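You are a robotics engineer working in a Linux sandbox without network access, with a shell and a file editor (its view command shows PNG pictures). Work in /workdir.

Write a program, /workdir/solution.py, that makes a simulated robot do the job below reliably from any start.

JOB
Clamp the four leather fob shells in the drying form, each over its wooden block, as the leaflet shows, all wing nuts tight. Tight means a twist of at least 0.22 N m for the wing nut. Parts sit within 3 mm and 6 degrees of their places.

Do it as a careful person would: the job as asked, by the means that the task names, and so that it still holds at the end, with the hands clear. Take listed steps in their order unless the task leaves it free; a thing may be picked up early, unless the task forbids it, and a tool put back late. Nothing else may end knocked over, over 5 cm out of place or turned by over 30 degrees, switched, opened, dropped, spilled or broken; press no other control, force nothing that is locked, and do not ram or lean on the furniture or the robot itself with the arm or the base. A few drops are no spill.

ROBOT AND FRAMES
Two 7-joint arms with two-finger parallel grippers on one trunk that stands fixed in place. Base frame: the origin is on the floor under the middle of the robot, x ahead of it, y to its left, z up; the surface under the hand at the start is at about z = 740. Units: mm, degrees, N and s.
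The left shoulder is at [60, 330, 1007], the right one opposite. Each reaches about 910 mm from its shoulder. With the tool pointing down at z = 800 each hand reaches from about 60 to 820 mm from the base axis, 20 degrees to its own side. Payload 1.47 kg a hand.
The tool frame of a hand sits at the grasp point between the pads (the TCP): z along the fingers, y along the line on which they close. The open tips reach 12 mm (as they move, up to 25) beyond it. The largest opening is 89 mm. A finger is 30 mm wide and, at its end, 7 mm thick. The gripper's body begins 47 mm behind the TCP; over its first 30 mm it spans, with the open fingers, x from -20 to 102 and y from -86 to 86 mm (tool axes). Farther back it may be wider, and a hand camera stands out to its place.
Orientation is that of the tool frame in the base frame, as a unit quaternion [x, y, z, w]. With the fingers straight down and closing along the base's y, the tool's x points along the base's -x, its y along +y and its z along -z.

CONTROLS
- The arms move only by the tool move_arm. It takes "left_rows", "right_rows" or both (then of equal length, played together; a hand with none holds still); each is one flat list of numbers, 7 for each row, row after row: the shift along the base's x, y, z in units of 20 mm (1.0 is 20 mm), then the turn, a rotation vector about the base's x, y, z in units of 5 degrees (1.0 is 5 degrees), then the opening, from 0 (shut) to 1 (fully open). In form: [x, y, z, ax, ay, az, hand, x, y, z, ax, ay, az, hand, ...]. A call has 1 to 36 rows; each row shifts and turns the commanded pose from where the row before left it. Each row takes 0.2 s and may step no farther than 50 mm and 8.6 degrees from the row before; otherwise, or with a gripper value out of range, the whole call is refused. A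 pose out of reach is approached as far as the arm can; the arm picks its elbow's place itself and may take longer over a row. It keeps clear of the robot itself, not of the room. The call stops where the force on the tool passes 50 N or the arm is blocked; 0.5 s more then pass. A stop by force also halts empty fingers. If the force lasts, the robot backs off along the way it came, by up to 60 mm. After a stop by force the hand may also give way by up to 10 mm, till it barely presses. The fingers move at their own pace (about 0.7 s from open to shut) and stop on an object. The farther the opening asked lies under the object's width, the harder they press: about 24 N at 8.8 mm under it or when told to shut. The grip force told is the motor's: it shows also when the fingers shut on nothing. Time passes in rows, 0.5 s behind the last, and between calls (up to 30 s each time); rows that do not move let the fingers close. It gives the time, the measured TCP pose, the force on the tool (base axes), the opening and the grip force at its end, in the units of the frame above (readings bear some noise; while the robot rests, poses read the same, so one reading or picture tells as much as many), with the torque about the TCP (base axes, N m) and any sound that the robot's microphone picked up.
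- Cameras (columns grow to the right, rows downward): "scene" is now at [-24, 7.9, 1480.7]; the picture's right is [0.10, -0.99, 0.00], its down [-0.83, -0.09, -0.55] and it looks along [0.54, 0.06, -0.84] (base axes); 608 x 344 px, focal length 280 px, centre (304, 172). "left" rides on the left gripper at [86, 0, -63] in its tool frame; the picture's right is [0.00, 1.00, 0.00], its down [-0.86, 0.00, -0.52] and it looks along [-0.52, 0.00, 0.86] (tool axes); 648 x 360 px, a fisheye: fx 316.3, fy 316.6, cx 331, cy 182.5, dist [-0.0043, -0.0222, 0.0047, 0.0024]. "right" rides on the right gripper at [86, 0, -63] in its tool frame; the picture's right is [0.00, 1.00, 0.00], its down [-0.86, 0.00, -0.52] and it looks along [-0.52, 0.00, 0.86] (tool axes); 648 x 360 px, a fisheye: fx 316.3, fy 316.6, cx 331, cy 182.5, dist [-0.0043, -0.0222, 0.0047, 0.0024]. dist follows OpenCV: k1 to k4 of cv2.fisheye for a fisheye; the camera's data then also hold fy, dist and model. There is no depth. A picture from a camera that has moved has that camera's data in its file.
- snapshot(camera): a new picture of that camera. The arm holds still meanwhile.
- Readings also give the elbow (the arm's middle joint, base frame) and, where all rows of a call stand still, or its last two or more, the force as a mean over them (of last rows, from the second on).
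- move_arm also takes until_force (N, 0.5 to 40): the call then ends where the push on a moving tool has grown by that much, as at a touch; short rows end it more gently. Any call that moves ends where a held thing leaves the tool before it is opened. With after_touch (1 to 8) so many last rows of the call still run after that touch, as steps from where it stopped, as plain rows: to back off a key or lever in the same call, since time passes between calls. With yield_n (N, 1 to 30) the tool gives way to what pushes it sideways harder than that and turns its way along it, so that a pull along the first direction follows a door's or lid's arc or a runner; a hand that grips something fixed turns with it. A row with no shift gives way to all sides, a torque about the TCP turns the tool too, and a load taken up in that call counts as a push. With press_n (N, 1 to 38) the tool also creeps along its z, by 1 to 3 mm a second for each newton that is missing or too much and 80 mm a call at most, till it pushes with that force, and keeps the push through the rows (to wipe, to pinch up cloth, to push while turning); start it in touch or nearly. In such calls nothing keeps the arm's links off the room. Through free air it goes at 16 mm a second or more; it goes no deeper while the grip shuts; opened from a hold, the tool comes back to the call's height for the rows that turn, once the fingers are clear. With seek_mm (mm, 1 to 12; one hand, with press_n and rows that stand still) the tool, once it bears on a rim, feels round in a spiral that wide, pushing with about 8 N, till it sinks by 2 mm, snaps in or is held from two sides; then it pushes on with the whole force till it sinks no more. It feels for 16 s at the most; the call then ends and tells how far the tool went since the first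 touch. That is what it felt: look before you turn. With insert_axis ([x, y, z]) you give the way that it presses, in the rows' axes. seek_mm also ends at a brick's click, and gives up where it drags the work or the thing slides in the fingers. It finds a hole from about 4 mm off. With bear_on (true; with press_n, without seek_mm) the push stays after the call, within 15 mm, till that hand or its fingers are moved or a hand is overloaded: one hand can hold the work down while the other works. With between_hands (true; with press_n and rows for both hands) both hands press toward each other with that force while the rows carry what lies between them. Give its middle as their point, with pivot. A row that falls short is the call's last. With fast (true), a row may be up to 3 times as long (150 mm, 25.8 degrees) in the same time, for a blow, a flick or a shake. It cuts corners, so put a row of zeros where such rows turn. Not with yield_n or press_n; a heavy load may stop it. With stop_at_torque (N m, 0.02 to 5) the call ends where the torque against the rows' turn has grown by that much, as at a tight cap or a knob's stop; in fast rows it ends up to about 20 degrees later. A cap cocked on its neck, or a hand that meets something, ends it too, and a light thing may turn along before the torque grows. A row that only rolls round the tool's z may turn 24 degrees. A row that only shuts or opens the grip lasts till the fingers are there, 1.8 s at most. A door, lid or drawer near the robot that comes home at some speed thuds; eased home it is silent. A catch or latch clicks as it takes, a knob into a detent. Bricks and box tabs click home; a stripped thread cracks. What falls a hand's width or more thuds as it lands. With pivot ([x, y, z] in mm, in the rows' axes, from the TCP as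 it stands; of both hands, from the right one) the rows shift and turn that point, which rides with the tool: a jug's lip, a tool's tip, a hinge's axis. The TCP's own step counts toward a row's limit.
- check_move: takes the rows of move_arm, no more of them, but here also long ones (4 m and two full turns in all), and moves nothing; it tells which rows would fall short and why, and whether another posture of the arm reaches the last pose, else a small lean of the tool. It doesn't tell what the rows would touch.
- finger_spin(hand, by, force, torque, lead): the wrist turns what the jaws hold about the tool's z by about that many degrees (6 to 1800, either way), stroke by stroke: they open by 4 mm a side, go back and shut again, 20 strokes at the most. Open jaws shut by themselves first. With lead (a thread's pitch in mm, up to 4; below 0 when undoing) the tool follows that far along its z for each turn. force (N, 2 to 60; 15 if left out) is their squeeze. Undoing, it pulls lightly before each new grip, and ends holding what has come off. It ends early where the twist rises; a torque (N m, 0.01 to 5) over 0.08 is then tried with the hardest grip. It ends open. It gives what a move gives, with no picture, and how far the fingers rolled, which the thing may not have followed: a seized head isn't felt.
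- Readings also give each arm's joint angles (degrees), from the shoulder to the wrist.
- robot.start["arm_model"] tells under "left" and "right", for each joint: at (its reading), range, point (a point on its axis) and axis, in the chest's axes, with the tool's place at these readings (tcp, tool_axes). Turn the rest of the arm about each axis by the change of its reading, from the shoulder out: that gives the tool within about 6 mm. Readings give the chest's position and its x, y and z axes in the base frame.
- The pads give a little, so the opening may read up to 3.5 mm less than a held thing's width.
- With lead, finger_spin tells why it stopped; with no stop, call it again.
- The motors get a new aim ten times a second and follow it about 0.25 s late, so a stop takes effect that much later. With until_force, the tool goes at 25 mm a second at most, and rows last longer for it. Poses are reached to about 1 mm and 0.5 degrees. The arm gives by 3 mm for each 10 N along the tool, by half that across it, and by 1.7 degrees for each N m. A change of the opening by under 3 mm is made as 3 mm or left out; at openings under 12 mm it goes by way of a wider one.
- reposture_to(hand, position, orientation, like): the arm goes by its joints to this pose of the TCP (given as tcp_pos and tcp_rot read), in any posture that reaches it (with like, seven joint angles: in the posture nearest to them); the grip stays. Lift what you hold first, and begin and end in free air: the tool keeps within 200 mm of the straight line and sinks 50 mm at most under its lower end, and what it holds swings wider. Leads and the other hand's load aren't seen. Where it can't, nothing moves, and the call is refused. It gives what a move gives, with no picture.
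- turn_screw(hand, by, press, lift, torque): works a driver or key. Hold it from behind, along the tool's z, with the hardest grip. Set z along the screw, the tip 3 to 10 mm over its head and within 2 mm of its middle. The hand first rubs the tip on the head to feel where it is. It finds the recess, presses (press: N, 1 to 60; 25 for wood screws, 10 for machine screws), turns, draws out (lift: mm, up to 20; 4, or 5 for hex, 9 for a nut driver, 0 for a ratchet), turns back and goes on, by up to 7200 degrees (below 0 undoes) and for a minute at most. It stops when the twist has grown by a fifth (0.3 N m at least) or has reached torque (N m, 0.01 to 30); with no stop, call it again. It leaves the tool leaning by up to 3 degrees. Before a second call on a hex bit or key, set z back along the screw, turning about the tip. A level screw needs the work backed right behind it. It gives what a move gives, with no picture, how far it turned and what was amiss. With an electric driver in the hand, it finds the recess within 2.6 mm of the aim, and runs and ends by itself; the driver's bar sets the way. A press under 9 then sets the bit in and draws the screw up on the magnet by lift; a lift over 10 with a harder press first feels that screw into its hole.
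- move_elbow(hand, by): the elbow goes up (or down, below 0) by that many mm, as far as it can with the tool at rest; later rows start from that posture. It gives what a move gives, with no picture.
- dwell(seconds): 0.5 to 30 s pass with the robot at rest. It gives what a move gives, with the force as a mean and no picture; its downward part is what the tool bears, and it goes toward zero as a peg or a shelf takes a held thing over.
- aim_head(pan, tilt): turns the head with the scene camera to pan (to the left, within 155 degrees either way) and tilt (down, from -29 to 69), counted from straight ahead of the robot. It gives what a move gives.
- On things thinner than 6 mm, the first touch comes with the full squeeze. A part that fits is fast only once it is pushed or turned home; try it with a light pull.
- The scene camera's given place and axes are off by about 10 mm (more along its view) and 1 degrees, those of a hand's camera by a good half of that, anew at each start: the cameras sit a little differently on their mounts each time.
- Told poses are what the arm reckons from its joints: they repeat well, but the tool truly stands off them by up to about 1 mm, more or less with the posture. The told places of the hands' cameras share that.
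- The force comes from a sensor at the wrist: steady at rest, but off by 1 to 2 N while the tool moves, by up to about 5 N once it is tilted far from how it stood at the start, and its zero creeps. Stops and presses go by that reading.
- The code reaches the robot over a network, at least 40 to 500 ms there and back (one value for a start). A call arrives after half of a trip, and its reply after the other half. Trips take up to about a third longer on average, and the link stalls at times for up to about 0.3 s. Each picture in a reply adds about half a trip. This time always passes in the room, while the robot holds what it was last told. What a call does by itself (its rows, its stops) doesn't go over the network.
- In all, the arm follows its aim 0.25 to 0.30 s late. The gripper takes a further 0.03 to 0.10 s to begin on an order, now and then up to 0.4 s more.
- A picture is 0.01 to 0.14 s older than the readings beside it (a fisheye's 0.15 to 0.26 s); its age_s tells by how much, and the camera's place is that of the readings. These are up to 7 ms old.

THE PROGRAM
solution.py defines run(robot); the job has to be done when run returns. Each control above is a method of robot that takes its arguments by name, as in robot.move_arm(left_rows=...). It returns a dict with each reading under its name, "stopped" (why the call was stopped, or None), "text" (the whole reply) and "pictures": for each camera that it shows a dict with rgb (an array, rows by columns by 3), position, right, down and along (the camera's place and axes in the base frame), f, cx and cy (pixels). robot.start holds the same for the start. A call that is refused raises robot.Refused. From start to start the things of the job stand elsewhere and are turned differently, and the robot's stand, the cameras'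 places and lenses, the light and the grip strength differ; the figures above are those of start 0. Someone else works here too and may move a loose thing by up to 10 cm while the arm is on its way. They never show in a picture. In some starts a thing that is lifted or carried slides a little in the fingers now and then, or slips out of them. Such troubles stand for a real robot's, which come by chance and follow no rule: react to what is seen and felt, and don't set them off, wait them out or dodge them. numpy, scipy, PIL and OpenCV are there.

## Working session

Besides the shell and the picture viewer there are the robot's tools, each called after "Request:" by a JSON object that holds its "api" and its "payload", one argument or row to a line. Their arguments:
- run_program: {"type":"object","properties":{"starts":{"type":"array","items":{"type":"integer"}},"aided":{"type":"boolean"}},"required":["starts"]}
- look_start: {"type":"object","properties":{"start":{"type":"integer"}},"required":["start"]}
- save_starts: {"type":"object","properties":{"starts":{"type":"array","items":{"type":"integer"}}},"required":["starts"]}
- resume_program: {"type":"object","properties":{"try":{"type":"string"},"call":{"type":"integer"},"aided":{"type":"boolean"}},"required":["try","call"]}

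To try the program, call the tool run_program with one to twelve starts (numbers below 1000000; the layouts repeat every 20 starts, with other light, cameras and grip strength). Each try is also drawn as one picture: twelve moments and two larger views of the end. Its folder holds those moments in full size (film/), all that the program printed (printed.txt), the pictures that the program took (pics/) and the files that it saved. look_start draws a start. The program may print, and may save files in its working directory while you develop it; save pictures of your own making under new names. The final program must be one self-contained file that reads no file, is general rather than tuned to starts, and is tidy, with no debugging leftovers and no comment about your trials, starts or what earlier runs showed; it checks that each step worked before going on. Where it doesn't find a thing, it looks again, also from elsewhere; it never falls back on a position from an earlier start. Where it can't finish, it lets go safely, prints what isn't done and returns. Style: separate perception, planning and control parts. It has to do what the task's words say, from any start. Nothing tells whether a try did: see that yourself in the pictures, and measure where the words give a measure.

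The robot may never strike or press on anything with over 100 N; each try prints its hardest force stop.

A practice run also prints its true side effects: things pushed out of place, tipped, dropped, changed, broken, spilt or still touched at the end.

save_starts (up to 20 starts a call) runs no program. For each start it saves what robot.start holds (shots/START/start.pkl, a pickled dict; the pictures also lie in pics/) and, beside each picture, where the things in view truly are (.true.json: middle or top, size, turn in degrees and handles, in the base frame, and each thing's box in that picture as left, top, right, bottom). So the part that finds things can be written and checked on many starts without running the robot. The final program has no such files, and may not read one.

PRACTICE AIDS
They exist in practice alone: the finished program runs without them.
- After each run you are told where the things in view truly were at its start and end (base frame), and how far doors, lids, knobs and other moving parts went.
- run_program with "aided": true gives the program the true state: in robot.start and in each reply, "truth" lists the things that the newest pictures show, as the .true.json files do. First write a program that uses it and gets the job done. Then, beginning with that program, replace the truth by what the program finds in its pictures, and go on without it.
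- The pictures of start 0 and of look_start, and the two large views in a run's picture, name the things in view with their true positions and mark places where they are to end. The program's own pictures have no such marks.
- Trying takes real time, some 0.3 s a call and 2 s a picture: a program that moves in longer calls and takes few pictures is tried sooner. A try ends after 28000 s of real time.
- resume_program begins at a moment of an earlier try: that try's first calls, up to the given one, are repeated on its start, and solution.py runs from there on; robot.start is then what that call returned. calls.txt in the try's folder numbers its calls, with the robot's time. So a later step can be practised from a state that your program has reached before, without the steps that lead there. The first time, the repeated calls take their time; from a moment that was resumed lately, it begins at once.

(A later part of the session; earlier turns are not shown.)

```bash
cd /workdir; for s in 25 22; do echo "--- $s"; sed -n '/install wing nut/,$p' runs/012_start$s/log.txt | grep -v "   \. " | cut -c1-250 | head -22; done; tail -qn1 runs/012_*/log.txt
```

```text
--- 25
[302 536] == install wing nut [108.  45.] real 1236
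[302 536] == examine wing nut [108.  45.] real 1236
[302 536] grasp right [ 675.5 -217.8  762.5] tw -58 ln 4 w 38.0/54 cost 62.1 det 1
[303 539] miss [ 0.8 -0.8  0.6 -0.2 -0.2  0.1]
[306 541] identify wing nut c[ 670.1 -210.4  746.8] yaw -137.6 tilt 86.2 q0.90 d0.80 v1.00 -> None  TRUE brass washer [683.0, -129.0, 771.0] yaw 108.0 tilt 0
[306 541] == survey [ 670.1 -210.4  746.8]
[308 546] spot wing nut [ 547. -360.  755.] t3 m0.89; wing nut [ 669. -209.  748.] t113 m0.80
[308 546] spot wing nut [ 590. -149.  780.] t122 m0.53; wing nut [ 621. -151.  777.] t3 m0.49; wing nut [ 699. -150.  779.] t85 m0.47
[308 546] == examine wing nut [108.  45.] real 1252
[308 546] grasp right [ 674.3 -216.1  769.1] tw -60 ln 30 w 38.0/54 cost 87.7 det 1
[312 552] identify wing nut c[ 669.3 -209.5  747.5] yaw -139.1 tilt 113.4 q0.86 d0.80 v1.00 -> None  TRUE brass washer [683.0, -129.0, 771.0] yaw 108.0 tilt 0
[312 552] == survey [ 669.3 -209.5  747.5]
[314 556] bias [-0.22, 0.23, 0.09, -0.15, 0.13, 0.1]
[314 556] spot wing nut [ 547. -359.  757.] t2 m0.92; wing nut [ 669. -209.  746.] t95 m0.84
[314 556] spot wing nut [ 605. -151.  780.] t119 m0.51
[314 556] == examine wing nut [108.  45.] real 1269
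[314 556] grasp right [ 674.6 -215.9  763. ] tw -59 ln 1 w 38.0/54 cost 61.0 det 1
[318 562] identify wing nut c[ 668.8 -209.   746.3] yaw -139.0 tilt 94.6 q0.92 d0.80 v1.00 -> None  TRUE brass washer [683.0, -129.0, 771.0] yaw 108.0 tilt 0
[318 562] == survey [ 668.8 -209.   746.3]
[320 567] spot wing nut [ 546. -360.  756.] t2 m0.90; wing nut [ 669. -209.  747.] t100 m0.81
[320 567] spot wing nut [ 632. -152.  777.] t122 m0.53; wing nut [ 599. -157.  784.] t179 m0.53; wing nut [ 689. -146.  774.] t93 m0.46
[320 567] == examine wing nut [108.  45.] real 1286
--- 22
[283 516] == install wing nut [108.  45.] real 1172
[283 516] == examine wing nut [108.  45.] real 1172
[283 516] grasp right [ 410.4 -254.7  774.6] tw -7 ln 7 w 38.0/54 cost 3.5 det 0
[284 520] miss [ 1.3  0.4  0.7  0.1 -0.2  0.3]
[285 520] bias [1.07, 0.13, 0.07, 0.03, -0.18, 0.16]
[286 521] miss [-0.6 -1.1 -0.1  0.2  0.1 -0. ]
[287 521] bias [-0.99, -0.66, 0.09, 0.11, 0.11, -0.07]
[287 521] identify wing nut c[ 410.8 -257.1  753.5] yaw 95.1 tilt 6.6 q0.93 d0.96 v1.00 -> None  TRUE wing nut [348.0, -260.0, 757.0] yaw 82.0 tilt 0
[287 521] == survey [ 410.8 -257.1  753.5]
[289 528] spot wing nut [ 412. -259.  753.] t10 m0.95; wing nut [ 347. -260.  754.] t3 m0.90; wing nut [ 390. -345.  749.] t90 m0.87; wing nut [ 492. -266.  746.] t91 m0.76
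[289 528] == examine wing nut [108.  45.] real 1190
[289 528] grasp right [ 412.2 -262.7  773.6] tw -6 ln 10 w 38.0/54 cost 5.9 det 0
[293 535] identify wing nut c[ 412.  -259.1  752.7] yaw 94.4 tilt 9.8 q0.97 d0.97 v1.00 -> None  TRUE wing nut [348.0, -260.0, 757.0] yaw 82.0 tilt 0
[293 535] == survey [ 412.  -259.1  752.7]
[295 542] spot wing nut [ 412. -260.  754.] t12 m0.91; wing nut [ 348. -260.  756.] t1 m0.89; wing nut [ 390. -346.  748.] t90 m0.88; wing nut [ 492. -267.  750.] t79 m0.62
[295 542] == examine wing nut [108.  45.] real 1208
[295 542] grasp right [ 412.9 -263.9  774.9] tw -6 ln 12 w 38.0/54 cost 3.8 det 0
[299 548] identify wing nut c[ 412.1 -259.7  754.1] yaw 94.9 tilt 11.5 q0.92 d0.98 v1.00 -> None  TRUE wing nut [348.0, -260.0, 757.0] yaw 82.0 tilt 0
[299 548] == survey [ 412.1 -259.7  754.1]
[300 555] miss [-0.8 -0.8 -0.5 -0.4  0.4  0. ]
[301 555] spot wing nut [ 412. -259.  752.] t10 m0.95; wing nut [ 348. -260.  755.] t3 m0.89; wing nut [ 390. -345.  749.] t91 m0.88; wing nut [ 491. -266.  746.] t91 m0.72
[301 555] == examine wing nut [108.  45.] real 1227
[479 932] END real 3352.4119930267334
[344 652] END real 1353.3024435043335
[363 646] END real 1397.3826789855957
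[433 783] END real 2493.3770427703857
```

```bash
cd /workdir && sed -n '/install wing nut/,$p' runs/012_start0/log.txt | grep -v "snapshot\|^.* form True\|== \|miss" | cut -c1-215 | awk 'NR<=95'
```

```text
[302 555] grasp right [ 586.4 -275.4  762.1] tw 52 ln 14 w 38.0/54 cost 80.3 det 1
[303 560]    . move_arm r 17  [ 638.7 -325.2  816.7] tw 57.3 ln 0.2 gap 88.4 F [-0.2, -0.3, 0.5] T [0.03, -0.03, 0.0] q7 -27.4 
[304 560] bias [-0.34, 0.83, -0.23, 0.0, -0.05, 0.03]
[305 562]    . move_arm r 3  [ 576.1 -285.9  816. ] tw 53.3 ln 0.0 gap 88.4 F [-0.1, -0.1, 0.1] T [0.02, -0.03, 0.01] q7 -20.8 
[306 562] identify wing nut c[ 578.2 -280.8  746. ] yaw -31.9 tilt 91.3 q0.88 d0.80 v1.00 -> wing nut c[ 578.  -281.   749.5] yaw -31.3 tilt 78.0 q0.68 d0.70 v1.00  TRUE brass washer [580.0, -155.0, 771.0] yaw 94.0 
[306 562] grasp right [ 585.5 -274.5  763.5] tw 53 ln 12 w 38.0/54 cost 68.3 det 1
[307 566]    . move_arm r 5  [ 590.3 -277.4  787.8] tw 53.1 ln 12.1 gap 53.6 F [-0.4, -0.5, 0.5] T [0.05, -0.07, -0.02] q7 -27.7 
[308 569]    . move_arm r 9 {'until_force': 5} [ 587.  -276.2  768.1] tw 52.9 ln 12.0 gap 53.6 F [-1.6, -0.7, 2.4] T [-0.05, -0.09, -0.04] q7 -27.1 stopped in row 9 (right hand): the force on the tool changed by as 
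[309 570]    . move_arm r 2  [ 586.7 -275.1  770.6] tw 52.8 ln 12.7 gap 53.6 F [-0.5, -0.3, 0.4] T [0.01, -0.08, -0.01] q7 -27.5 
[310 571]    . move_arm r 1  [ 586.7 -275.1  770.6] tw 52.8 ln 12.7 gap 38.0 F [-0.4, -0.3, 0.4] T [0.02, -0.06, -0.02] q7 -27.5 
[311 573]    . move_arm r 3  [ 586.4 -275.   795.4] tw 52.7 ln 12.7 gap 38.0 F [-0.5, -0.5, 0.1] T [0.05, -0.09, -0.02] q7 -28.1 
[312 577]    . move_arm r 14  [ 688.  -316.1  785.2] tw 81.0 ln 63.5 gap 38.0 F [-0.3, -0.5, 0.1] T [-0.06, -0.05, -0.06] q7 -87.6 
[313 579]    . move_arm r 6 {'until_force': 3} [ 688.8 -317.2  772.4] tw 81.6 ln 63.5 gap 38.0 F [-0.2, -0.3, 1.0] T [-0.06, -0.06, -0.05] q7 -89.2 stopped in row 6 (right hand): the force on the tool changed by as 
[314 580]    . move_arm r 1  [ 688.8 -317.2  772.4] tw 81.6 ln 63.5 gap 49.1 F [-0.6, -0.5, 0.5] T [-0.08, -0.07, -0.08] q7 -89.2 
[315 582]    . move_arm r 5  [ 688.9 -317.9  817.3] tw 81.6 ln 63.4 gap 49.1 F [-0.5, -0.4, 0.4] T [-0.07, -0.07, -0.07] q7 -86.2 
[315 582] grasp right [ 690.3 -302.6  772.7] tw -100 ln 0 w 38.0/54 cost 2.1 det 0
[316 590]    . move_arm r 36  [ 617.3 -287.7  821.4] tw -101.7 ln 0.4 gap 88.9 F [-0.8, -0.3, 0.1] T [0.05, -0.13, 0.02] q7 121.7 
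[317 591]    . move_arm r 1  [ 617.4 -287.9  821.4] tw -101.9 ln 0.2 gap 88.9 F [-0.5, -0.4, 0.3] T [0.05, -0.08, 0.0] q7 121.8 
[319 593]    . move_arm r 3  [ 691.6 -297.4  821.5] tw -99.9 ln 0.2 gap 88.9 F [-0.4, -0.3, 0.4] T [0.04, -0.07, 0.0] q7 117.5 
[320 593] identify wing nut c[ 690.3 -302.6  751.4] yaw -7.2 tilt 0.0 q1.00 d1.00 v1.00 -> wing nut c[ 690.  -309.4  750.8] yaw -178.7 tilt 8.8 q0.61 d0.88 v1.00  TRUE brass washer [580.0, -155.0, 771.0] yaw 94.0 ti
[320 593] grasp right [ 690.7 -312.6  771.8] tw -90 ln 9 w 38.0/54 cost 0.2 det 0
[321 596]    . move_arm r 5  [ 691.9 -316.5  791.5] tw -90.1 ln 9.1 gap 54.1 F [-0.3, -0.3, 0.4] T [0.02, -0.06, -0.01] q7 103.2 
[322 599]    . move_arm r 7 {'until_force': 5} [ 691.9 -313.6  772.4] tw -89.9 ln 8.5 gap 54.1 F [-0.6, -0.6, 0.3] T [0.06, -0.09, -0.01] q7 103.3 
[323 601]    . move_arm r 1  [ 691.9 -313.3  772.4] tw -89.9 ln 8.5 gap 38.0 F [-0.4, -0.4, 0.4] T [0.04, -0.09, -0.02] q7 103.3 
[324 602]    . move_arm r 3  [ 691.9 -313.5  797.7] tw -89.9 ln 8.6 gap 38.0 F [-0.5, -0.5, 0.2] T [0.05, -0.08, -0.01] q7 102.8 
[325 605]    . move_arm r 11  [ 579.2 -154.2  837.2] tw -83.2 ln 0.3 gap 38.0 F [-0.6, -0.4, 0.3] T [0.05, -0.09, 0.01] q7 105.9 
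[326 605] held [0.5 0.1 0.1 0.2 6.6 4.6] q0.86 d0.72 v0.80 [ 578.1 -153.4  815.2]  TRUE brass washer [580.0, -155.0, 771.0] yaw 94.0 tilt 0
[326 605] stud [ 0.3 -0.9 -0. ] q0.63 v1.00
[327 607]    . move_arm r 3  [ 581.  -156.1  838.5] tw -78.5 ln 6.7 gap 38.0 F [-0.5, -0.5, 0.2] T [0.06, -0.1, 0.0] q7 96.6 
[328 607] held [-0.1 -0.1  0.4  1.1  1.4  1.7] q0.91 d0.64 v0.81 [ 578.  -152.4  815.9]  TRUE brass washer [580.0, -155.0, 771.0] yaw 94.0 tilt 0
[328 607] stud [ 0.4 -0.7 -0. ] q0.70 v1.00
[329 609]    . move_arm r 4  [ 581.1 -157.5  822.1] tw -76.3 ln 8.3 gap 38.0 F [-0.4, -0.5, 0.4] T [0.06, -0.06, -0.01] q7 94.1 
[330 610]    . move_arm r 2  [ 582.  -157.5  823.4] tw -76.3 ln 7.9 gap 38.0 F [-0.5, -0.4, 0.2] T [0.04, -0.08, 0.0] q7 94.2 
[331 612]    . move_arm r 5 {'until_force': 2.5} [ 581.4 -156.9  816.6] tw -76.2 ln 8.0 gap 38.0 F [-2.9, -1.1, 0.8] T [0.06, 0.0, 0.0] q7 94.3 stopped in row 5 (right hand): the force on the tool changed by as much
[332 623]    . move_arm r 2 {'press_n': 6, 'seek_mm': 3} [ 577.  -158.7  811.3] tw -75.8 ln 8.4 gap 38.0 F [-0.6, 0.1, 0.5] T [-0.03, 0.02, 0.02] q7 93.1 stopped in row 2 (right hand): it sank and bears again, or is
[333 623] held [ 0.   0.1 -1.8  0.6 -0.3  2. ] q0.90 d0.65 v0.79 [ 573.5 -155.3  790.7]  TRUE brass washer [576.0, -157.0, 771.0] yaw 93.0 tilt 0
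[333 623] lower True [-4.5 -1.7  0.   0.4  0.4 -1.6]
[334 625]    . move_arm r 1  [ 577.  -158.8  811.2] tw -75.8 ln 8.4 gap 48.4 F [-0.4, -0.4, 0.4] T [0.04, -0.06, 0.0] q7 93.1 
[335 626]    . move_arm r 5  [ 577.6 -159.1  856.7] tw -75.8 ln 8.2 gap 48.4 F [-0.3, -0.3, 0.2] T [0.03, -0.06, 0.0] q7 91.2 
[336 626] home True wing nut [  0.5   0.1  -0.3  -0.1   0.2 -61. ] m0.85  TRUE brass washer [576.0, -157.0, 771.0] yaw 93.0 tilt 0
[337 633]    . move_arm r 25  [ 574.4 -156.6  821.3] tw 94.9 ln 0.3 gap 52.5 F [-0.3, -0.4, 0.6] T [0.07, -0.06, 0.0] q7 -57.8 
[338 635]    . move_arm r 5 {'until_force': 5} [ 575.2 -155.4  808.6] tw 94.8 ln 0.3 gap 52.5 F [-0.2, -0.3, 0.6] T [0.04, -0.04, 0.01] q7 -57.5 
[339 635] nut [109.1  45.4  24.4] yaw -61.1 tilt 0.0 q0.87 [-1.5  0.  28.6]  TRUE brass washer [576.0, -157.0, 771.0] yaw 93.0 tilt 0
[340 636]    . move_arm r 1  [ 575.3 -155.5  808.7] tw 94.8 ln 0.3 gap 52.5 F [-0.3, -0.5, 0.5] T [0.07, -0.05, 0.01] q7 -57.5 
[341 637]    . move_arm r 2  [ 575.  -156.5  807.5] tw 94.9 ln 0.3 gap 52.5 F [-0.4, -0.3, 0.6] T [0.06, -0.08, 0.01] q7 -57.6 
[342 638]    . move_arm r 1  [ 575.4 -156.6  807.6] tw 94.9 ln 0.2 gap 37.7 F [-1.0, -0.7, 0.7] T [0.03, -0.05, 0.02] q7 -57.7 
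[343 642]    . move_arm r 9 {'stop_at_torque': 0.1} [ 575.4 -156.   807. ] tw -89.7 ln 0.3 gap 37.7 F [-3.4, 0.8, 0.9] T [0.06, -0.11, 0.04] q7 113.9 
[344 643]    . move_arm r 1  [ 575.8 -156.4  806.5] tw -89.5 ln 0.2 gap 51.5 F [-0.3, -0.3, 0.4] T [0.04, -0.05, 0.0] q7 113.7 
[345 646]    . move_arm r 8  [ 575.8 -156.6  806.3] tw 90.4 ln 0.4 gap 51.5 F [-0.5, -0.2, 0.7] T [0.03, -0.06, -0.01] q7 -52.9 
[346 647]    . move_arm r 2  [ 575.3 -156.9  808.2] tw 90.4 ln 0.4 gap 51.5 F [-0.2, -0.4, 0.2] T [0.06, -0.04, 0.0] q7 -53.1 
[347 648]    . move_arm r 1  [ 575.5 -156.8  808.3] tw 90.4 ln 0.4 gap 37.7 F [0.5, -0.1, 0.7] T [0.05, -0.07, 0.0] q7 -53.1 
[348 651]    . move_arm r 8 {'stop_at_torque': 0.1} [ 575.1 -156.1  807.6] tw -89.7 ln 0.5 gap 37.7 F [-3.0, 0.8, 0.3] T [0.04, -0.07, 0.04] q7 114.0 
[349 652]    . move_arm r 1  [ 575.7 -156.6  807.5] tw -89.9 ln 0.6 gap 51.5 F [-0.4, -0.2, 0.5] T [0.02, -0.07, 0.01] q7 114.1 
[350 655]    . move_arm r 9  [ 575.5 -157.1  807.2] tw 90.7 ln 0.6 gap 51.5 F [-0.4, -0.3, 0.8] T [0.03, -0.07, 0.01] q7 -53.4 
[351 656]    . move_arm r 2  [ 575.6 -156.2  808.1] tw 90.3 ln 0.2 gap 51.5 F [-0.2, -0.3, 0.6] T [0.04, -0.04, 0.0] q7 -53.0 
[352 658]    . move_arm r 1  [ 575.3 -156.4  808.3] tw 90.3 ln 0.1 gap 37.7 F [-2.7, -1.2, 1.2] T [0.02, -0.04, 0.0] q7 -53.0 
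[353 661]    . move_arm r 8 {'stop_at_torque': 0.1} [ 575.6 -156.5  807.6] tw -89.4 ln 0.4 gap 37.7 F [-4.7, -2.3, 1.5] T [0.07, -0.04, 0.04] q7 113.7 
[354 662]    . move_arm r 1  [ 575.7 -156.5  807.8] tw -89.6 ln 0.3 gap 51.5 F [-0.3, -0.3, 0.5] T [0.05, -0.06, 0.0] q7 113.9 
[355 662] nut [108.5  45.1  22. ] yaw 114.8 tilt 0.0 q0.93 [-1.   0.5 30. ]  TRUE brass washer [576.0, -157.0, 771.0] yaw 93.0 tilt 0
[356 665]    . move_arm r 8  [ 576.1 -156.4  806.9] tw 90.7 ln 0.2 gap 51.5 F [-0.4, -0.3, 0.6] T [0.06, -0.06, -0.01] q7 -53.4 
[357 666]    . move_arm r 2  [ 575.  -155.6  808.2] tw 90.4 ln 0.3 gap 51.5 F [-0.3, -0.3, 0.5] T [0.05, -0.05, 0.0] q7 -53.1 
[358 668]    . move_arm r 1  [ 574.8 -154.6  808.7] tw 89.9 ln 0.3 gap 38.0 F [0.2, 2.1, 0.4] T [0.07, -0.05, -0.02] q7 -52.7 
[359 671]    . move_arm r 8 {'stop_at_torque': 0.1} [ 575.7 -158.   807.6] tw -89.9 ln 0.1 gap 38.0 F [-1.0, -4.7, 1.2] T [0.02, -0.1, 0.03] q7 114.5 
[360 672]    . move_arm r 1  [ 575.1 -155.   807.5] tw -89.8 ln 0.6 gap 51.5 F [-0.4, -0.4, 0.5] T [0.04, -0.06, 0.01] q7 114.2 
[361 674]    . move_arm r 8  [ 575.  -155.2  807.1] tw 90.2 ln 1.1 gap 51.5 F [-0.6, -0.4, 0.5] T [0.07, -0.08, 0.01] q7 -53.1 
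[362 676]    . move_arm r 2  [ 574.3 -155.4  808.2] tw 90.5 ln 0.3 gap 51.5 F [-0.4, -0.3, 0.4] T [0.04, -0.06, 0.0] q7 -52.7 
[363 678]    . move_arm r 1  [ 574.7 -155.3  808.4] tw 90.5 ln 0.3 gap 37.7 F [0.6, 2.0, 0.3] T [0.05, -0.06, -0.02] q7 -52.8 
[364 681]    . move_arm r 9 {'stop_at_torque': 0.1} [ 575.5 -157.2  807.7] tw -90.2 ln 0.6 gap 37.7 F [1.3, -3.3, 0.5] T [0.04, -0.09, 0.03] q7 115.7 
[365 682]    . move_arm r 1  [ 574.5 -155.1  808. ] tw -90.1 ln 0.6 gap 51.5 F [-0.3, -0.2, 0.4] T [0.03, -0.05, 0.0] q7 115.7 
[366 684]    . move_arm r 8  [ 575.1 -155.7  807.8] tw 89.7 ln 0.8 gap 51.5 F [-0.5, 0.2, 0.1] T [0.0, -0.06, -0.01] q7 -51.5 
[367 686]    . move_arm r 2  [ 574.  -155.4  807.8] tw 88.8 ln 0.4 gap 51.5 F [-0.4, -0.3, 0.3] T [0.06, -0.07, 0.0] q7 -50.9 
[368 687]    . move_arm r 1  [ 574.6 -155.1  808.4] tw 88.9 ln 0.3 gap 38.0 F [1.7, 2.0, 0.3] T [0.08, -0.08, -0.01] q7 -51.0 
[369 691]    . move_arm r 8 {'stop_at_torque': 0.1} [ 575.5 -157.6  807.7] tw -90.3 ln 0.7 gap 38.0 F [0.4, -3.8, 3.4] T [0.01, -0.07, 0.02] q7 115.9 
[370 692]    . move_arm r 1  [ 575.3 -157.6  807.6] tw -90.5 ln 0.7 gap 51.5 F [-0.5, -0.3, 0.2] T [0.06, -0.08, 0.0] q7 116.0 
[371 692] nut [108.5  45.1  20.1] yaw -65.1 tilt 0.0 q0.96 [-2.4  0.4 31.6]  TRUE brass washer [576.0, -157.0, 771.0] yaw 93.0 tilt 0
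[372 696]    . move_arm r 9  [ 574.3 -155.8  806.5] tw 91.2 ln 0.8 gap 51.5 F [-0.5, -0.2, 0.6] T [0.04, -0.11, -0.01] q7 -52.9 
[373 697]    . move_arm r 2  [ 573.9 -155.9  808.7] tw 90.5 ln 0.5 gap 51.5 F [-0.3, -0.2, 0.5] T [0.03, -0.06, -0.01] q7 -52.4 
[374 698]    . move_arm r 1  [ 574.5 -155.4  808.8] tw 90.5 ln 0.2 gap 38.0 F [1.7, 0.3, 0.8] T [0.09, -0.13, 0.0] q7 -52.8 
[375 701]    . move_arm r 9 {'stop_at_torque': 0.1} [ 575.1 -157.3  808.4] tw -90.1 ln 0.4 gap 38.0 F [0.9, -3.5, 3.4] T [0.04, -0.12, 0.04] q7 115.3 
[376 703]    . move_arm r 1  [ 575.1 -157.3  808.3] tw -90.4 ln 0.5 gap 51.5 F [-0.7, -0.2, 0.5] T [0.02, -0.1, 0.01] q7 115.6 
[377 706]    . move_arm r 8  [ 575.  -155.8  807.6] tw 90.2 ln 0.7 gap 51.5 F [-0.4, -0.2, 0.8] T [0.02, -0.07, 0.0] q7 -52.2 
[378 707]    . move_arm r 2  [ 573.7 -155.6  808.2] tw 89.5 ln 0.3 gap 51.5 F [-0.6, -0.3, 0.3] T [0.05, -0.09, 0.01] q7 -51.7 
[379 708]    . move_arm r 1  [ 574.4 -155.4  808.3] tw 89.5 ln 0.1 gap 38.0 F [2.2, 0.5, 0.3] T [0.05, -0.05, 0.03] q7 -51.6 
[380 711]    . move_arm r 8 {'stop_at_torque': 0.1} [ 574.9 -157.3  807.7] tw -90.0 ln 0.6 gap 38.0 F [0.8, -3.2, 0.3] T [0.05, -0.12, 0.03] q7 115.4 
[381 712]    . move_arm r 1  [ 573.8 -154.7  807.7] tw -90.0 ln 0.6 gap 51.5 F [-0.7, -0.4, 0.4] T [0.06, -0.11, 0.0] q7 115.5 
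[382 714]    . move_arm r 8  [ 574.2 -155.6  807.5] tw 90.4 ln 0.8 gap 51.5 F [-0.3, -0.4, 0.7] T [0.06, -0.05, 0.01] q7 -52.2 
[383 716]    . move_arm r 2  [ 573.8 -155.5  808.3] tw 89.6 ln 0.4 gap 51.5 F [-0.8, -0.5, 0.3] T [0.07, -0.12, 0.0] q7 -51.7 
[384 718]    . move_arm r 1  [ 574.2 -155.5  808.4] tw 89.6 ln 0.4 gap 38.0 F [-0.7, -0.4, 0.2] T [0.07, -0.11, 0.0] q7 -51.7 
[385 721]    . move_arm r 8 {'stop_at_torque': 0.1} [ 574.9 -157.7  807.8] tw -90.3 ln 0.7 gap 38.0 F [1.3, -3.5, 3.0] T [0.01, -0.09, 0.03] q7 116.1 
[386 723]    . move_arm r 1  [ 574.8 -157.7  807.8] tw -90.5 ln 0.9 gap 51.5 F [-0.4, -0.4, 0.3] T [0.06, -0.07, 0.0] q7 116.3 
[387 723] nut [108.6  45.1  18.4] yaw 114.0 tilt 0.0 q0.95 [-2.1  0.3 33.6]  TRUE brass washer [575.0, -157.0, 771.0] yaw 93.0 tilt 0
[388 726]    . move_arm r 8  [ 573.9 -155.6  807. ] tw 90.6 ln 0.9 gap 51.5 F [-0.5, -0.4, 0.2] T [0.05, -0.08, 0.01] q7 -52.3 
[389 727]    . move_arm r 2  [ 574.2 -156.5  808.1] tw 89.2 ln 0.2 gap 51.5 F [-0.5, -0.3, 0.6] T [0.05, -0.06, 0.01] q7 -51.3 
[390 728]    . move_arm r 1  [ 574.4 -156.2  808.1] tw 89.2 ln 0.2 gap 38.0 F [-0.6, -0.2, 0.5] T [0.03, -0.1, -0.01] q7 -51.3 
[391 731]    . move_arm r 8 {'stop_at_torque': 0.1} [ 574.6 -157.   807.4] tw -89.9 ln 0.2 gap 38.0 F [-0.8, -3.4, 0.4] T [-0.01, 0.0, 0.01] q7 115.1 
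```

```bash
cd /workdir; wc -l src/*; cat src/a_geometry.py src/b_shapes.py
```

```text
  106 src/a_geometry.py
  260 src/b_shapes.py
  461 src/c_perception.py
  382 src/d_planning.py
  117 src/e_control.py
  524 src/f_job.py
 1850 total
"""Clamp four leather fob shells in the drying form.

The leaflet's order: blocks on their pins, shells over the blocks, clamp frame, washers, wing nuts.
Parts of this file: geometry, shapes, perception, planning, control, the job.
Units are mm, degrees and N. A pose is a 4 x 4 matrix in the base frame unless said otherwise.
"""
import contextlib
import copy
import functools
import itertools
from dataclasses import dataclass

import cv2
import numpy as np
from scipy.spatial.transform import Rotation

# ======================================================================================
# Geometry
# ======================================================================================

X, Y, Z = np.eye(3)


def turn(axis, degrees):
    return Rotation.from_rotvec(np.radians(degrees) * np.asarray(axis, float)).as_matrix()


def from_rotvec(degrees):
    return cv2.Rodrigues(np.radians(np.asarray(degrees, float)))[0]


def to_rotvec(rotation):
    return np.degrees(Rotation.from_matrix(rotation).as_rotvec())


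def pose(place=(0, 0, 0), rotation=None):
    result = np.eye(4)
    result[:3, 3] = place
    if rotation is not None:
        result[:3, :3] = rotation
    return result


def level_pose(x, y, z, yaw=0.0):
    return pose((x, y, z), turn(Z, yaw))


def inverse(T):
    return pose(-T[:3, :3].T @ T[:3, 3], T[:3, :3].T)


def carry(T, points):
    return np.asarray(points, float) @ T[:3, :3].T + T[:3, 3]


def shifted(T, shift):
    return pose(T[:3, 3] + shift, T[:3, :3])


def nudged(T, step):
    """T shifted by step[:3] and turned about its origin by step[3:], both along the outer axes."""
    return pose(T[:3, 3] + step[:3], from_rotvec(step[3:6]) @ T[:3, :3])


def difference(to, start):
    """The step that takes start to `to`, as nudged() reads it."""
    return np.r_[to[:3, 3] - start[:3, 3], to_rotvec(to[:3, :3] @ start[:3, :3].T)]


def norm(vector):
    return float(np.linalg.norm(vector))


def unit(vectors):
    return np.divide(vectors, np.linalg.norm(vectors, axis=-1, keepdims=True) + 1e-12)


def wrap(degrees):
    return (degrees + 180.0) % 360.0 - 180.0


def azimuth(vector):
    return float(np.degrees(np.arctan2(vector[1], vector[0])))


def heading_vector(degrees):
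    return turn(Z, degrees)[:, 0]


def angle_between(a, b):
    return float(np.degrees(np.arccos(np.clip(unit(a) @ unit(b), -1, 1))))


def tilt(T):
    return angle_between(T[:3, 2], Z)


def swing(a, b):
    """The smallest rotation that takes direction a to direction b."""
    return turn(unit(np.cross(a, b) + 1e-6 * X), angle_between(a, b))


def apart(A, B):
    """Level distance between two poses."""
    return norm(A[:2, 3] - B[:2, 3])



# ======================================================================================
# Shapes: what the parts look like and where they belong
# ======================================================================================

# Kinds of edge: a body's outline, the rim of a bright face, an engraved line, a dark hole, a shaded wall.
OUTLINE, RIM, LINE, HOLE, SHADE = range(5)


def outline(circles, grow=0.0, step=2.5):
    """Points and outward normals round the convex hull of circles (x, y, r), given anticlockwise."""
    circles = np.array(circles, float)
    sides = [0.0]
    if len(circles) > 1:
        runs = np.roll(circles, -1, 0) - circles
        sides = np.arctan2(runs[:, 1], runs[:, 0]) - np.arccos(-runs[:, 2] / np.hypot(runs[:, 0], runs[:, 1]))
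    points, normals = [], []
    for i, (x, y, r) in enumerate(circles):
        sweep = (sides[i] - sides[i - 1]) % (2 * np.pi) or 2 * np.pi
        count = int(max(sweep * r / step, sweep * 3) + 1)
        angles = sides[i - 1] + sweep * (np.arange(count) + 0.5) / count
        normals.append(np.c_[np.cos(angles), np.sin(angles)])
        points.append((x, y) + (r + grow) * normals[-1])
        if len(circles) > 1:
            side = np.array([np.cos(sides[i]), np.sin(sides[i])])
            ends = [c[:2] + (c[2] + grow) * side for c in (circles[i], circles[(i + 1) % len(circles)])]
            count = int(norm(ends[1] - ends[0]) / step + 1)
            points.append(np.linspace(*ends, 2 * count + 1)[1::2])
            normals.append(np.tile(side, (count, 1)))
    return np.vstack(points), np.vstack(normals)


def oblong(length, width, radius):
    corners = ((1, 1), (-1, 1), (-1, -1), (1, -1))
    return [(i * (length / 2 - radius), j * (width / 2 - radius), radius) for i, j in corners]


def disc(radius, x=0.0, y=0.0):
    return [(x, y, radius)]


def placed(circles, T):
    return [(*carry(T, (x, y, 0))[:2], r) for x, y, r in circles]


def at_height(points, z):
    return np.c_[points, np.full(len(points), z)]


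def solid(circles, profile):
    """A convex body as a stack of outlines; the profile lists (height, growth)."""
    return np.vstack([at_height(outline(circles, grow)[0], z) for z, grow in profile])


def box(xs, ys, zs, step=1000.0):
    """The corners of a box, or points all through it at about the given step."""
    runs = [np.linspace(low, high, int(np.ceil((high - low) / step)) + 1) for low, high in (xs, ys, zs)]
    return np.array(list(itertools.product(*runs)))


def domed(bottom, top, fillet, grow=0.0):
    angles = np.radians([0, 20, 40, 60, 75, 90])
    return [(bottom, grow)] + [(top - fillet * (1 - np.sin(a)), grow - fillet * (1 - np.cos(a))) for a in angles]


def mark(circles, z, style, grow=0.0, face=1, cut_out=False, step=2.5):
    """An edge on a level face, as rows of point, normal, the side it is seen from, and style."""
    points, normals = outline(circles, grow, step)
    normals = at_height(-normals if cut_out else normals, 0)
    return np.c_[at_height(points, z), normals, np.full(len(points), face), np.full(len(points), style)]


@dataclass(eq=False)
class Shape:
    """Convex bodies, the edges that show on them, and how the thing lies and is held."""

    name: str
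    colour: np.ndarray
    bodies: list
    marks: list = ()
    drawn: list = None  # The bodies whose outlines show; all, if left out.
    dome: np.ndarray = None  # A body that shows dark against the others too.
    period: float = 360  # It looks the same after this turn about its z.
    usual_sides: tuple = ((0, 0, -1),)  # The sides on which it is laid out,
    other_sides: tuple = ()  # and those on which it may land.
    topple: float = 70  # Let go at this tilt or less, it falls upright.
    waist: tuple = (0, 0, 0)  # The point between the pads,
    grip_height: float = 0  # the height of the fingertips over its foot,
    closings: tuple = ((90, 0),)  # and the headings along which the fingers may close, with their costs.

    def __post_init__(self):
        self.drawn = self.bodies if self.drawn is None else self.drawn
        self.marks = np.vstack([np.zeros((0, 8)), *self.marks])
        self.points = np.vstack(self.bodies)
        self.middle = (self.points.min(0) + self.points.max(0)) / 2
        self.radius = np.linalg.norm(self.points[:, :2], axis=1).max()

    def bottom(self, T):
        return carry(T, self.points)[:, 2].min()

    def centre(self, T):
        return carry(T, self.middle)

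    def resting(self, rotation, level, place=(0, 0)):
        """The pose in which the shape, so turned, rests on that level with its middle over the place."""
        T = pose(-rotation @ self.middle, rotation)
        return shifted(T, (place[0], place[1], level - self.bottom(T)))

    def twins(self, T):
        """The poses in which the shape looks just as it does at T."""
        return [T @ level_pose(0, 0, 0, yaw) for yaw in np.arange(0, 360, self.period)]

    def twin_nearest(self, T, other):
        return max(self.twins(T), key=lambda twin: twin[:3, 0] @ other[:3, 0])


# Colours are (log red / green, log green / blue), counted from the colour of the mat.
MAT, GREY, WOOD, TAN, BROWN, BRASS = np.array(
    [(0, 0), (0.19, -0.14), (0.37, 0.21), (0.38, 0.14), (0.54, 0.10), (0.43, 0.62)])

FOOTPRINT = {"square": oblong(52, 33, 7), "oval": [(-10.0, 0, 17.4), (16.6, 0, 13.0)]}
PIN_OFFSET = {"square": 10.0, "oval": 15.0}
PERIOD = {"square": 180, "oval": 360}
WAIST = {"square": (0, 0, 7), "oval": (-8, 0, 7)}
LONG_SIDES = {"square": ((0, 1, 0),), "oval": ((0.17, 1, 0), (0.17, -1, 0))}

# The origin of the base is in the middle of its top face, that of every other shape in its underside.
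BASE_THICKNESS, FLANGE, FRAME_THICKNESS, WASHER_THICKNESS = 16.0, 3.0, 10.0, 4.0
PIN_RADIUS, PIN_HEIGHT, STUD_HEIGHT, BLOCK_HEIGHT, SHELL_HEIGHT = 2.6, 10.0, 29.2, 14.0, 17.0
HUB_RADIUS, HUB_HEIGHT, WING_SPAN, LEAD_IN, THREAD_PITCH = 8.3, 11.0, 38.0, 5.0, 1.25
FRAME_TOP = FLANGE + FRAME_THICKNESS
WASHER_TOP = FRAME_TOP + WASHER_THICKNESS
SEATS = [("oval", level_pose(44, -34, 0)), ("square", level_pose(45, 34, 0)),
         ("oval", level_pose(-44, 34, 0, 180)), ("square", level_pose(-45, -34, 0))]
STUDS = [(108, 45), (-108, -45), (108, -45), (-108, 45)]


def block_shape(form):
    marks = [mark(disc(3.1, x), z, HOLE, face=face, step=1.0)
             for x in (-PIN_OFFSET[form], PIN_OFFSET[form]) for z, face in ((BLOCK_HEIGHT, 1), (0, -1))]
    return Shape(form + " block", WOOD, [solid(FOOTPRINT[form], domed(0, BLOCK_HEIGHT, 5.3))], marks,
                 period=PERIOD[form], other_sides=((0, 0, 1), *LONG_SIDES[form]),
                 waist=WAIST[form], grip_height=3.5, closings=((90, 0), (0, 3)))


def shell_shape(form):
    flange = solid(FOOTPRINT[form], [(0, 13.1), (FLANGE, 13.1)])
    dome = solid(FOOTPRINT[form], [(FLANGE, 4.3)] + domed(FLANGE, SHELL_HEIGHT, 8.0, 3.0))
    hollow = mark(FOOTPRINT[form], 0, HOLE, grow=0.5, face=-1)
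    return Shape(form + " shell", BROWN if form == "square" else TAN, [flange, dome], [hollow], dome=dome,
                 period=PERIOD[form], other_sides=((0, 0, 1),), topple=73,
                 waist=WAIST[form], grip_height=1.0, closings=((90, 0), (0, 3)))


def stud_body(x, y, foot=0.0):
    return solid(disc(3.9, x, y), [(foot, 0), (STUD_HEIGHT - 1, 0), (STUD_HEIGHT, -0.9)])


def base_shape():
    plate = oblong(260, 150, 0.3)
    pins = [solid(placed(disc(PIN_RADIUS, x), seat), domed(0, PIN_HEIGHT, 1.5))
            for form, seat in SEATS for x in (-PIN_OFFSET[form], PIN_OFFSET[form])]
    marks = [mark(plate, 0, RIM, step=3.0)] + [mark(placed(FOOTPRINT[form], seat), 0, LINE) for form, seat in SEATS]
    bodies = [solid(plate, [(-BASE_THICKNESS, 0), (0, 0)])] + pins + [stud_body(x, y) for x, y in STUDS]
    return Shape("base", GREY, bodies, marks, drawn=pins, period=180)


def frame_shape():
    plate, top = oblong(250, 135, 7.7), FRAME_THICKNESS
    knob = solid(disc(10.5), [(top, -2), (top + 13, 0), (top + 28, 0)])
    marks = [mark(plate, top, RIM, step=3.0)]
    marks += [mark(placed(FOOTPRINT[form], seat), top, RIM, grow=4.6, cut_out=True) for form, seat in SEATS]
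    marks += [mark(disc(4.6, x, y), top, RIM, cut_out=True) for x, y in STUDS]
    return Shape("frame", GREY, [solid(plate, [(0, 0), (top, 0)]), knob], marks, drawn=[], period=180,
                 grip_height=top + 5, closings=((90, 0), (60, 2), (120, 2), (0, 4)))


def washer_shape():
    body = solid(disc(12.1), [(0, -0.4), (0.5, 0), (WASHER_THICKNESS - 0.5, 0), (WASHER_THICKNESS, -0.4)])
    holes = [mark(disc(4.5), z, HOLE, face=face, step=1.0) for z, face in ((WASHER_THICKNESS, 1), (0, -1))]
    return Shape("washer", BRASS, [body], holes, period=30, grip_height=-1.5,
                 closings=tuple((heading, 0) for heading in range(0, 180, 30)))


def nut_shape():
    wing = np.array([(7, 3.2), (10.6, 3.2), (17.3, 9.8), (19, 13), (19, 19.4), (16.6, 22), (12.4, 22),
                     (10.4, 20.5), (6.4, 11.5)])
    wings = [np.vstack([np.c_[side * wing[:, 0], np.full(len(wing), y), wing[:, 1]] for y in (-1.7, 1.7)])
             for side in (-1, 1)]
    hub = solid(disc(HUB_RADIUS), [(0, 0), (HUB_HEIGHT, -0.2)])
    holes = [mark(disc(4.3), z, HOLE, face=face, step=1.0) for z, face in ((HUB_HEIGHT - 0.5, 1), (0, -1))]
    return Shape("wing nut", GREY, [hub] + wings, holes, period=180,
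                 usual_sides=((0, 0, -1), (0, 1, 0), (0, 1, 0.6)), other_sides=((0, 0, 1),), topple=28,
                 waist=(0, 0, 16), grip_height=8.0, closings=((0, 0),))


def leaflet_shape():
    """A sheet that leans back on a prop; the origin is in the middle of its foot, and x points behind it."""
    half, run, height, depth = 212, 153, 265, 205
    sheet = np.array([(x, y, z) for y in (-half, half) for x, z in ((0, 0), (run, height))], float)
    slices = [box((run * low, depth), (-half, half), (height * low, height * (low + 0.025)))
              for low in np.arange(0, 1, 0.025)]
    return Shape("leaflet", GREY, slices, drawn=[sheet])


BLOCK = {form: block_shape(form) for form in FOOTPRINT}
SHELL = {form: shell_shape(form) for form in FOOTPRINT}
BASE, FRAME, WASHER, NUT, LEAFLET = base_shape(), frame_shape(), washer_shape(), nut_shape(), leaflet_shape()
STUD = Shape("stud", GREY, [stud_body(0, 0, WASHER_TOP + 2)])
FITTINGS = Shape("pins and studs", GREY, BASE.bodies[1:])
SMALL_PARTS = [*BLOCK.values(), *SHELL.values(), WASHER, NUT]


@dataclass(eq=False)
class Place:
    """Where a part belongs in the base's frame, and how far over that it meets what guides it."""

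    shape: Shape
    pose: np.ndarray
    entry: float
    on_stud: bool = False

    def poses(self):
        return (WASHER if self.on_stud else self.shape).twins(self.pose)


STEPS = {
    "blocks": [Place(BLOCK[form], seat, PIN_HEIGHT) for form, seat in SEATS],
    "shells": [Place(SHELL[form], seat, BLOCK_HEIGHT) for form, seat in SEATS],
    "frame": [Place(FRAME, level_pose(0, 0, FLANGE), STUD_HEIGHT - FLANGE)],
    "washers": [Place(WASHER, level_pose(x, y, FRAME_TOP), STUD_HEIGHT - FRAME_TOP, True) for x, y in STUDS],
    "wing nuts": [Place(NUT, level_pose(x, y, STUD_HEIGHT - LEAD_IN), LEAD_IN, True) for x, y in STUDS],
}

FULL_GAP = 88.8


def fingertip(gap):
    """How far the tips reach beyond the TCP: the fingers swing on arms."""
    return float(np.interp(gap, (0, 18, 27, 40, 53, 71, 89), (24.4, 25.2, 25.0, 24.1, 22.5, 18.3, 12.3)))


@functools.lru_cache(None)
def finger_bodies(gap, step=1000.0):
    """The two fingers in the tool frame."""
    tip, half = fingertip(gap), gap / 2
    finger = [box((-15, 15), (half, half + 7), (tip - 24, tip), step),
              box((-15, 15), (half, half + 13), (tip - 52, tip - 22), 2 * step),
              box((-18, 18), (max(half - 12, 0), half + 24), (-50, tip - 50), 3 * step)]
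    return finger + [body * (1, -1, 1) for body in finger]


def finger_points(gap):
    return np.vstack(finger_bodies(round(gap), 5.0))


# The hand behind its fingers, in the tool frame: linkage, camera, palm and wrist.
HAND_POINTS = np.vstack([box((-20, 20), (-78, 78), (-85, -47), 16), box((62, 102), (-24, 24), (-90, -47), 12),
                         box((-42, 42), (-68, 68), (-150, -85), 22), box((-50, 50), (-50, 50), (-300, -150), 25)])
```

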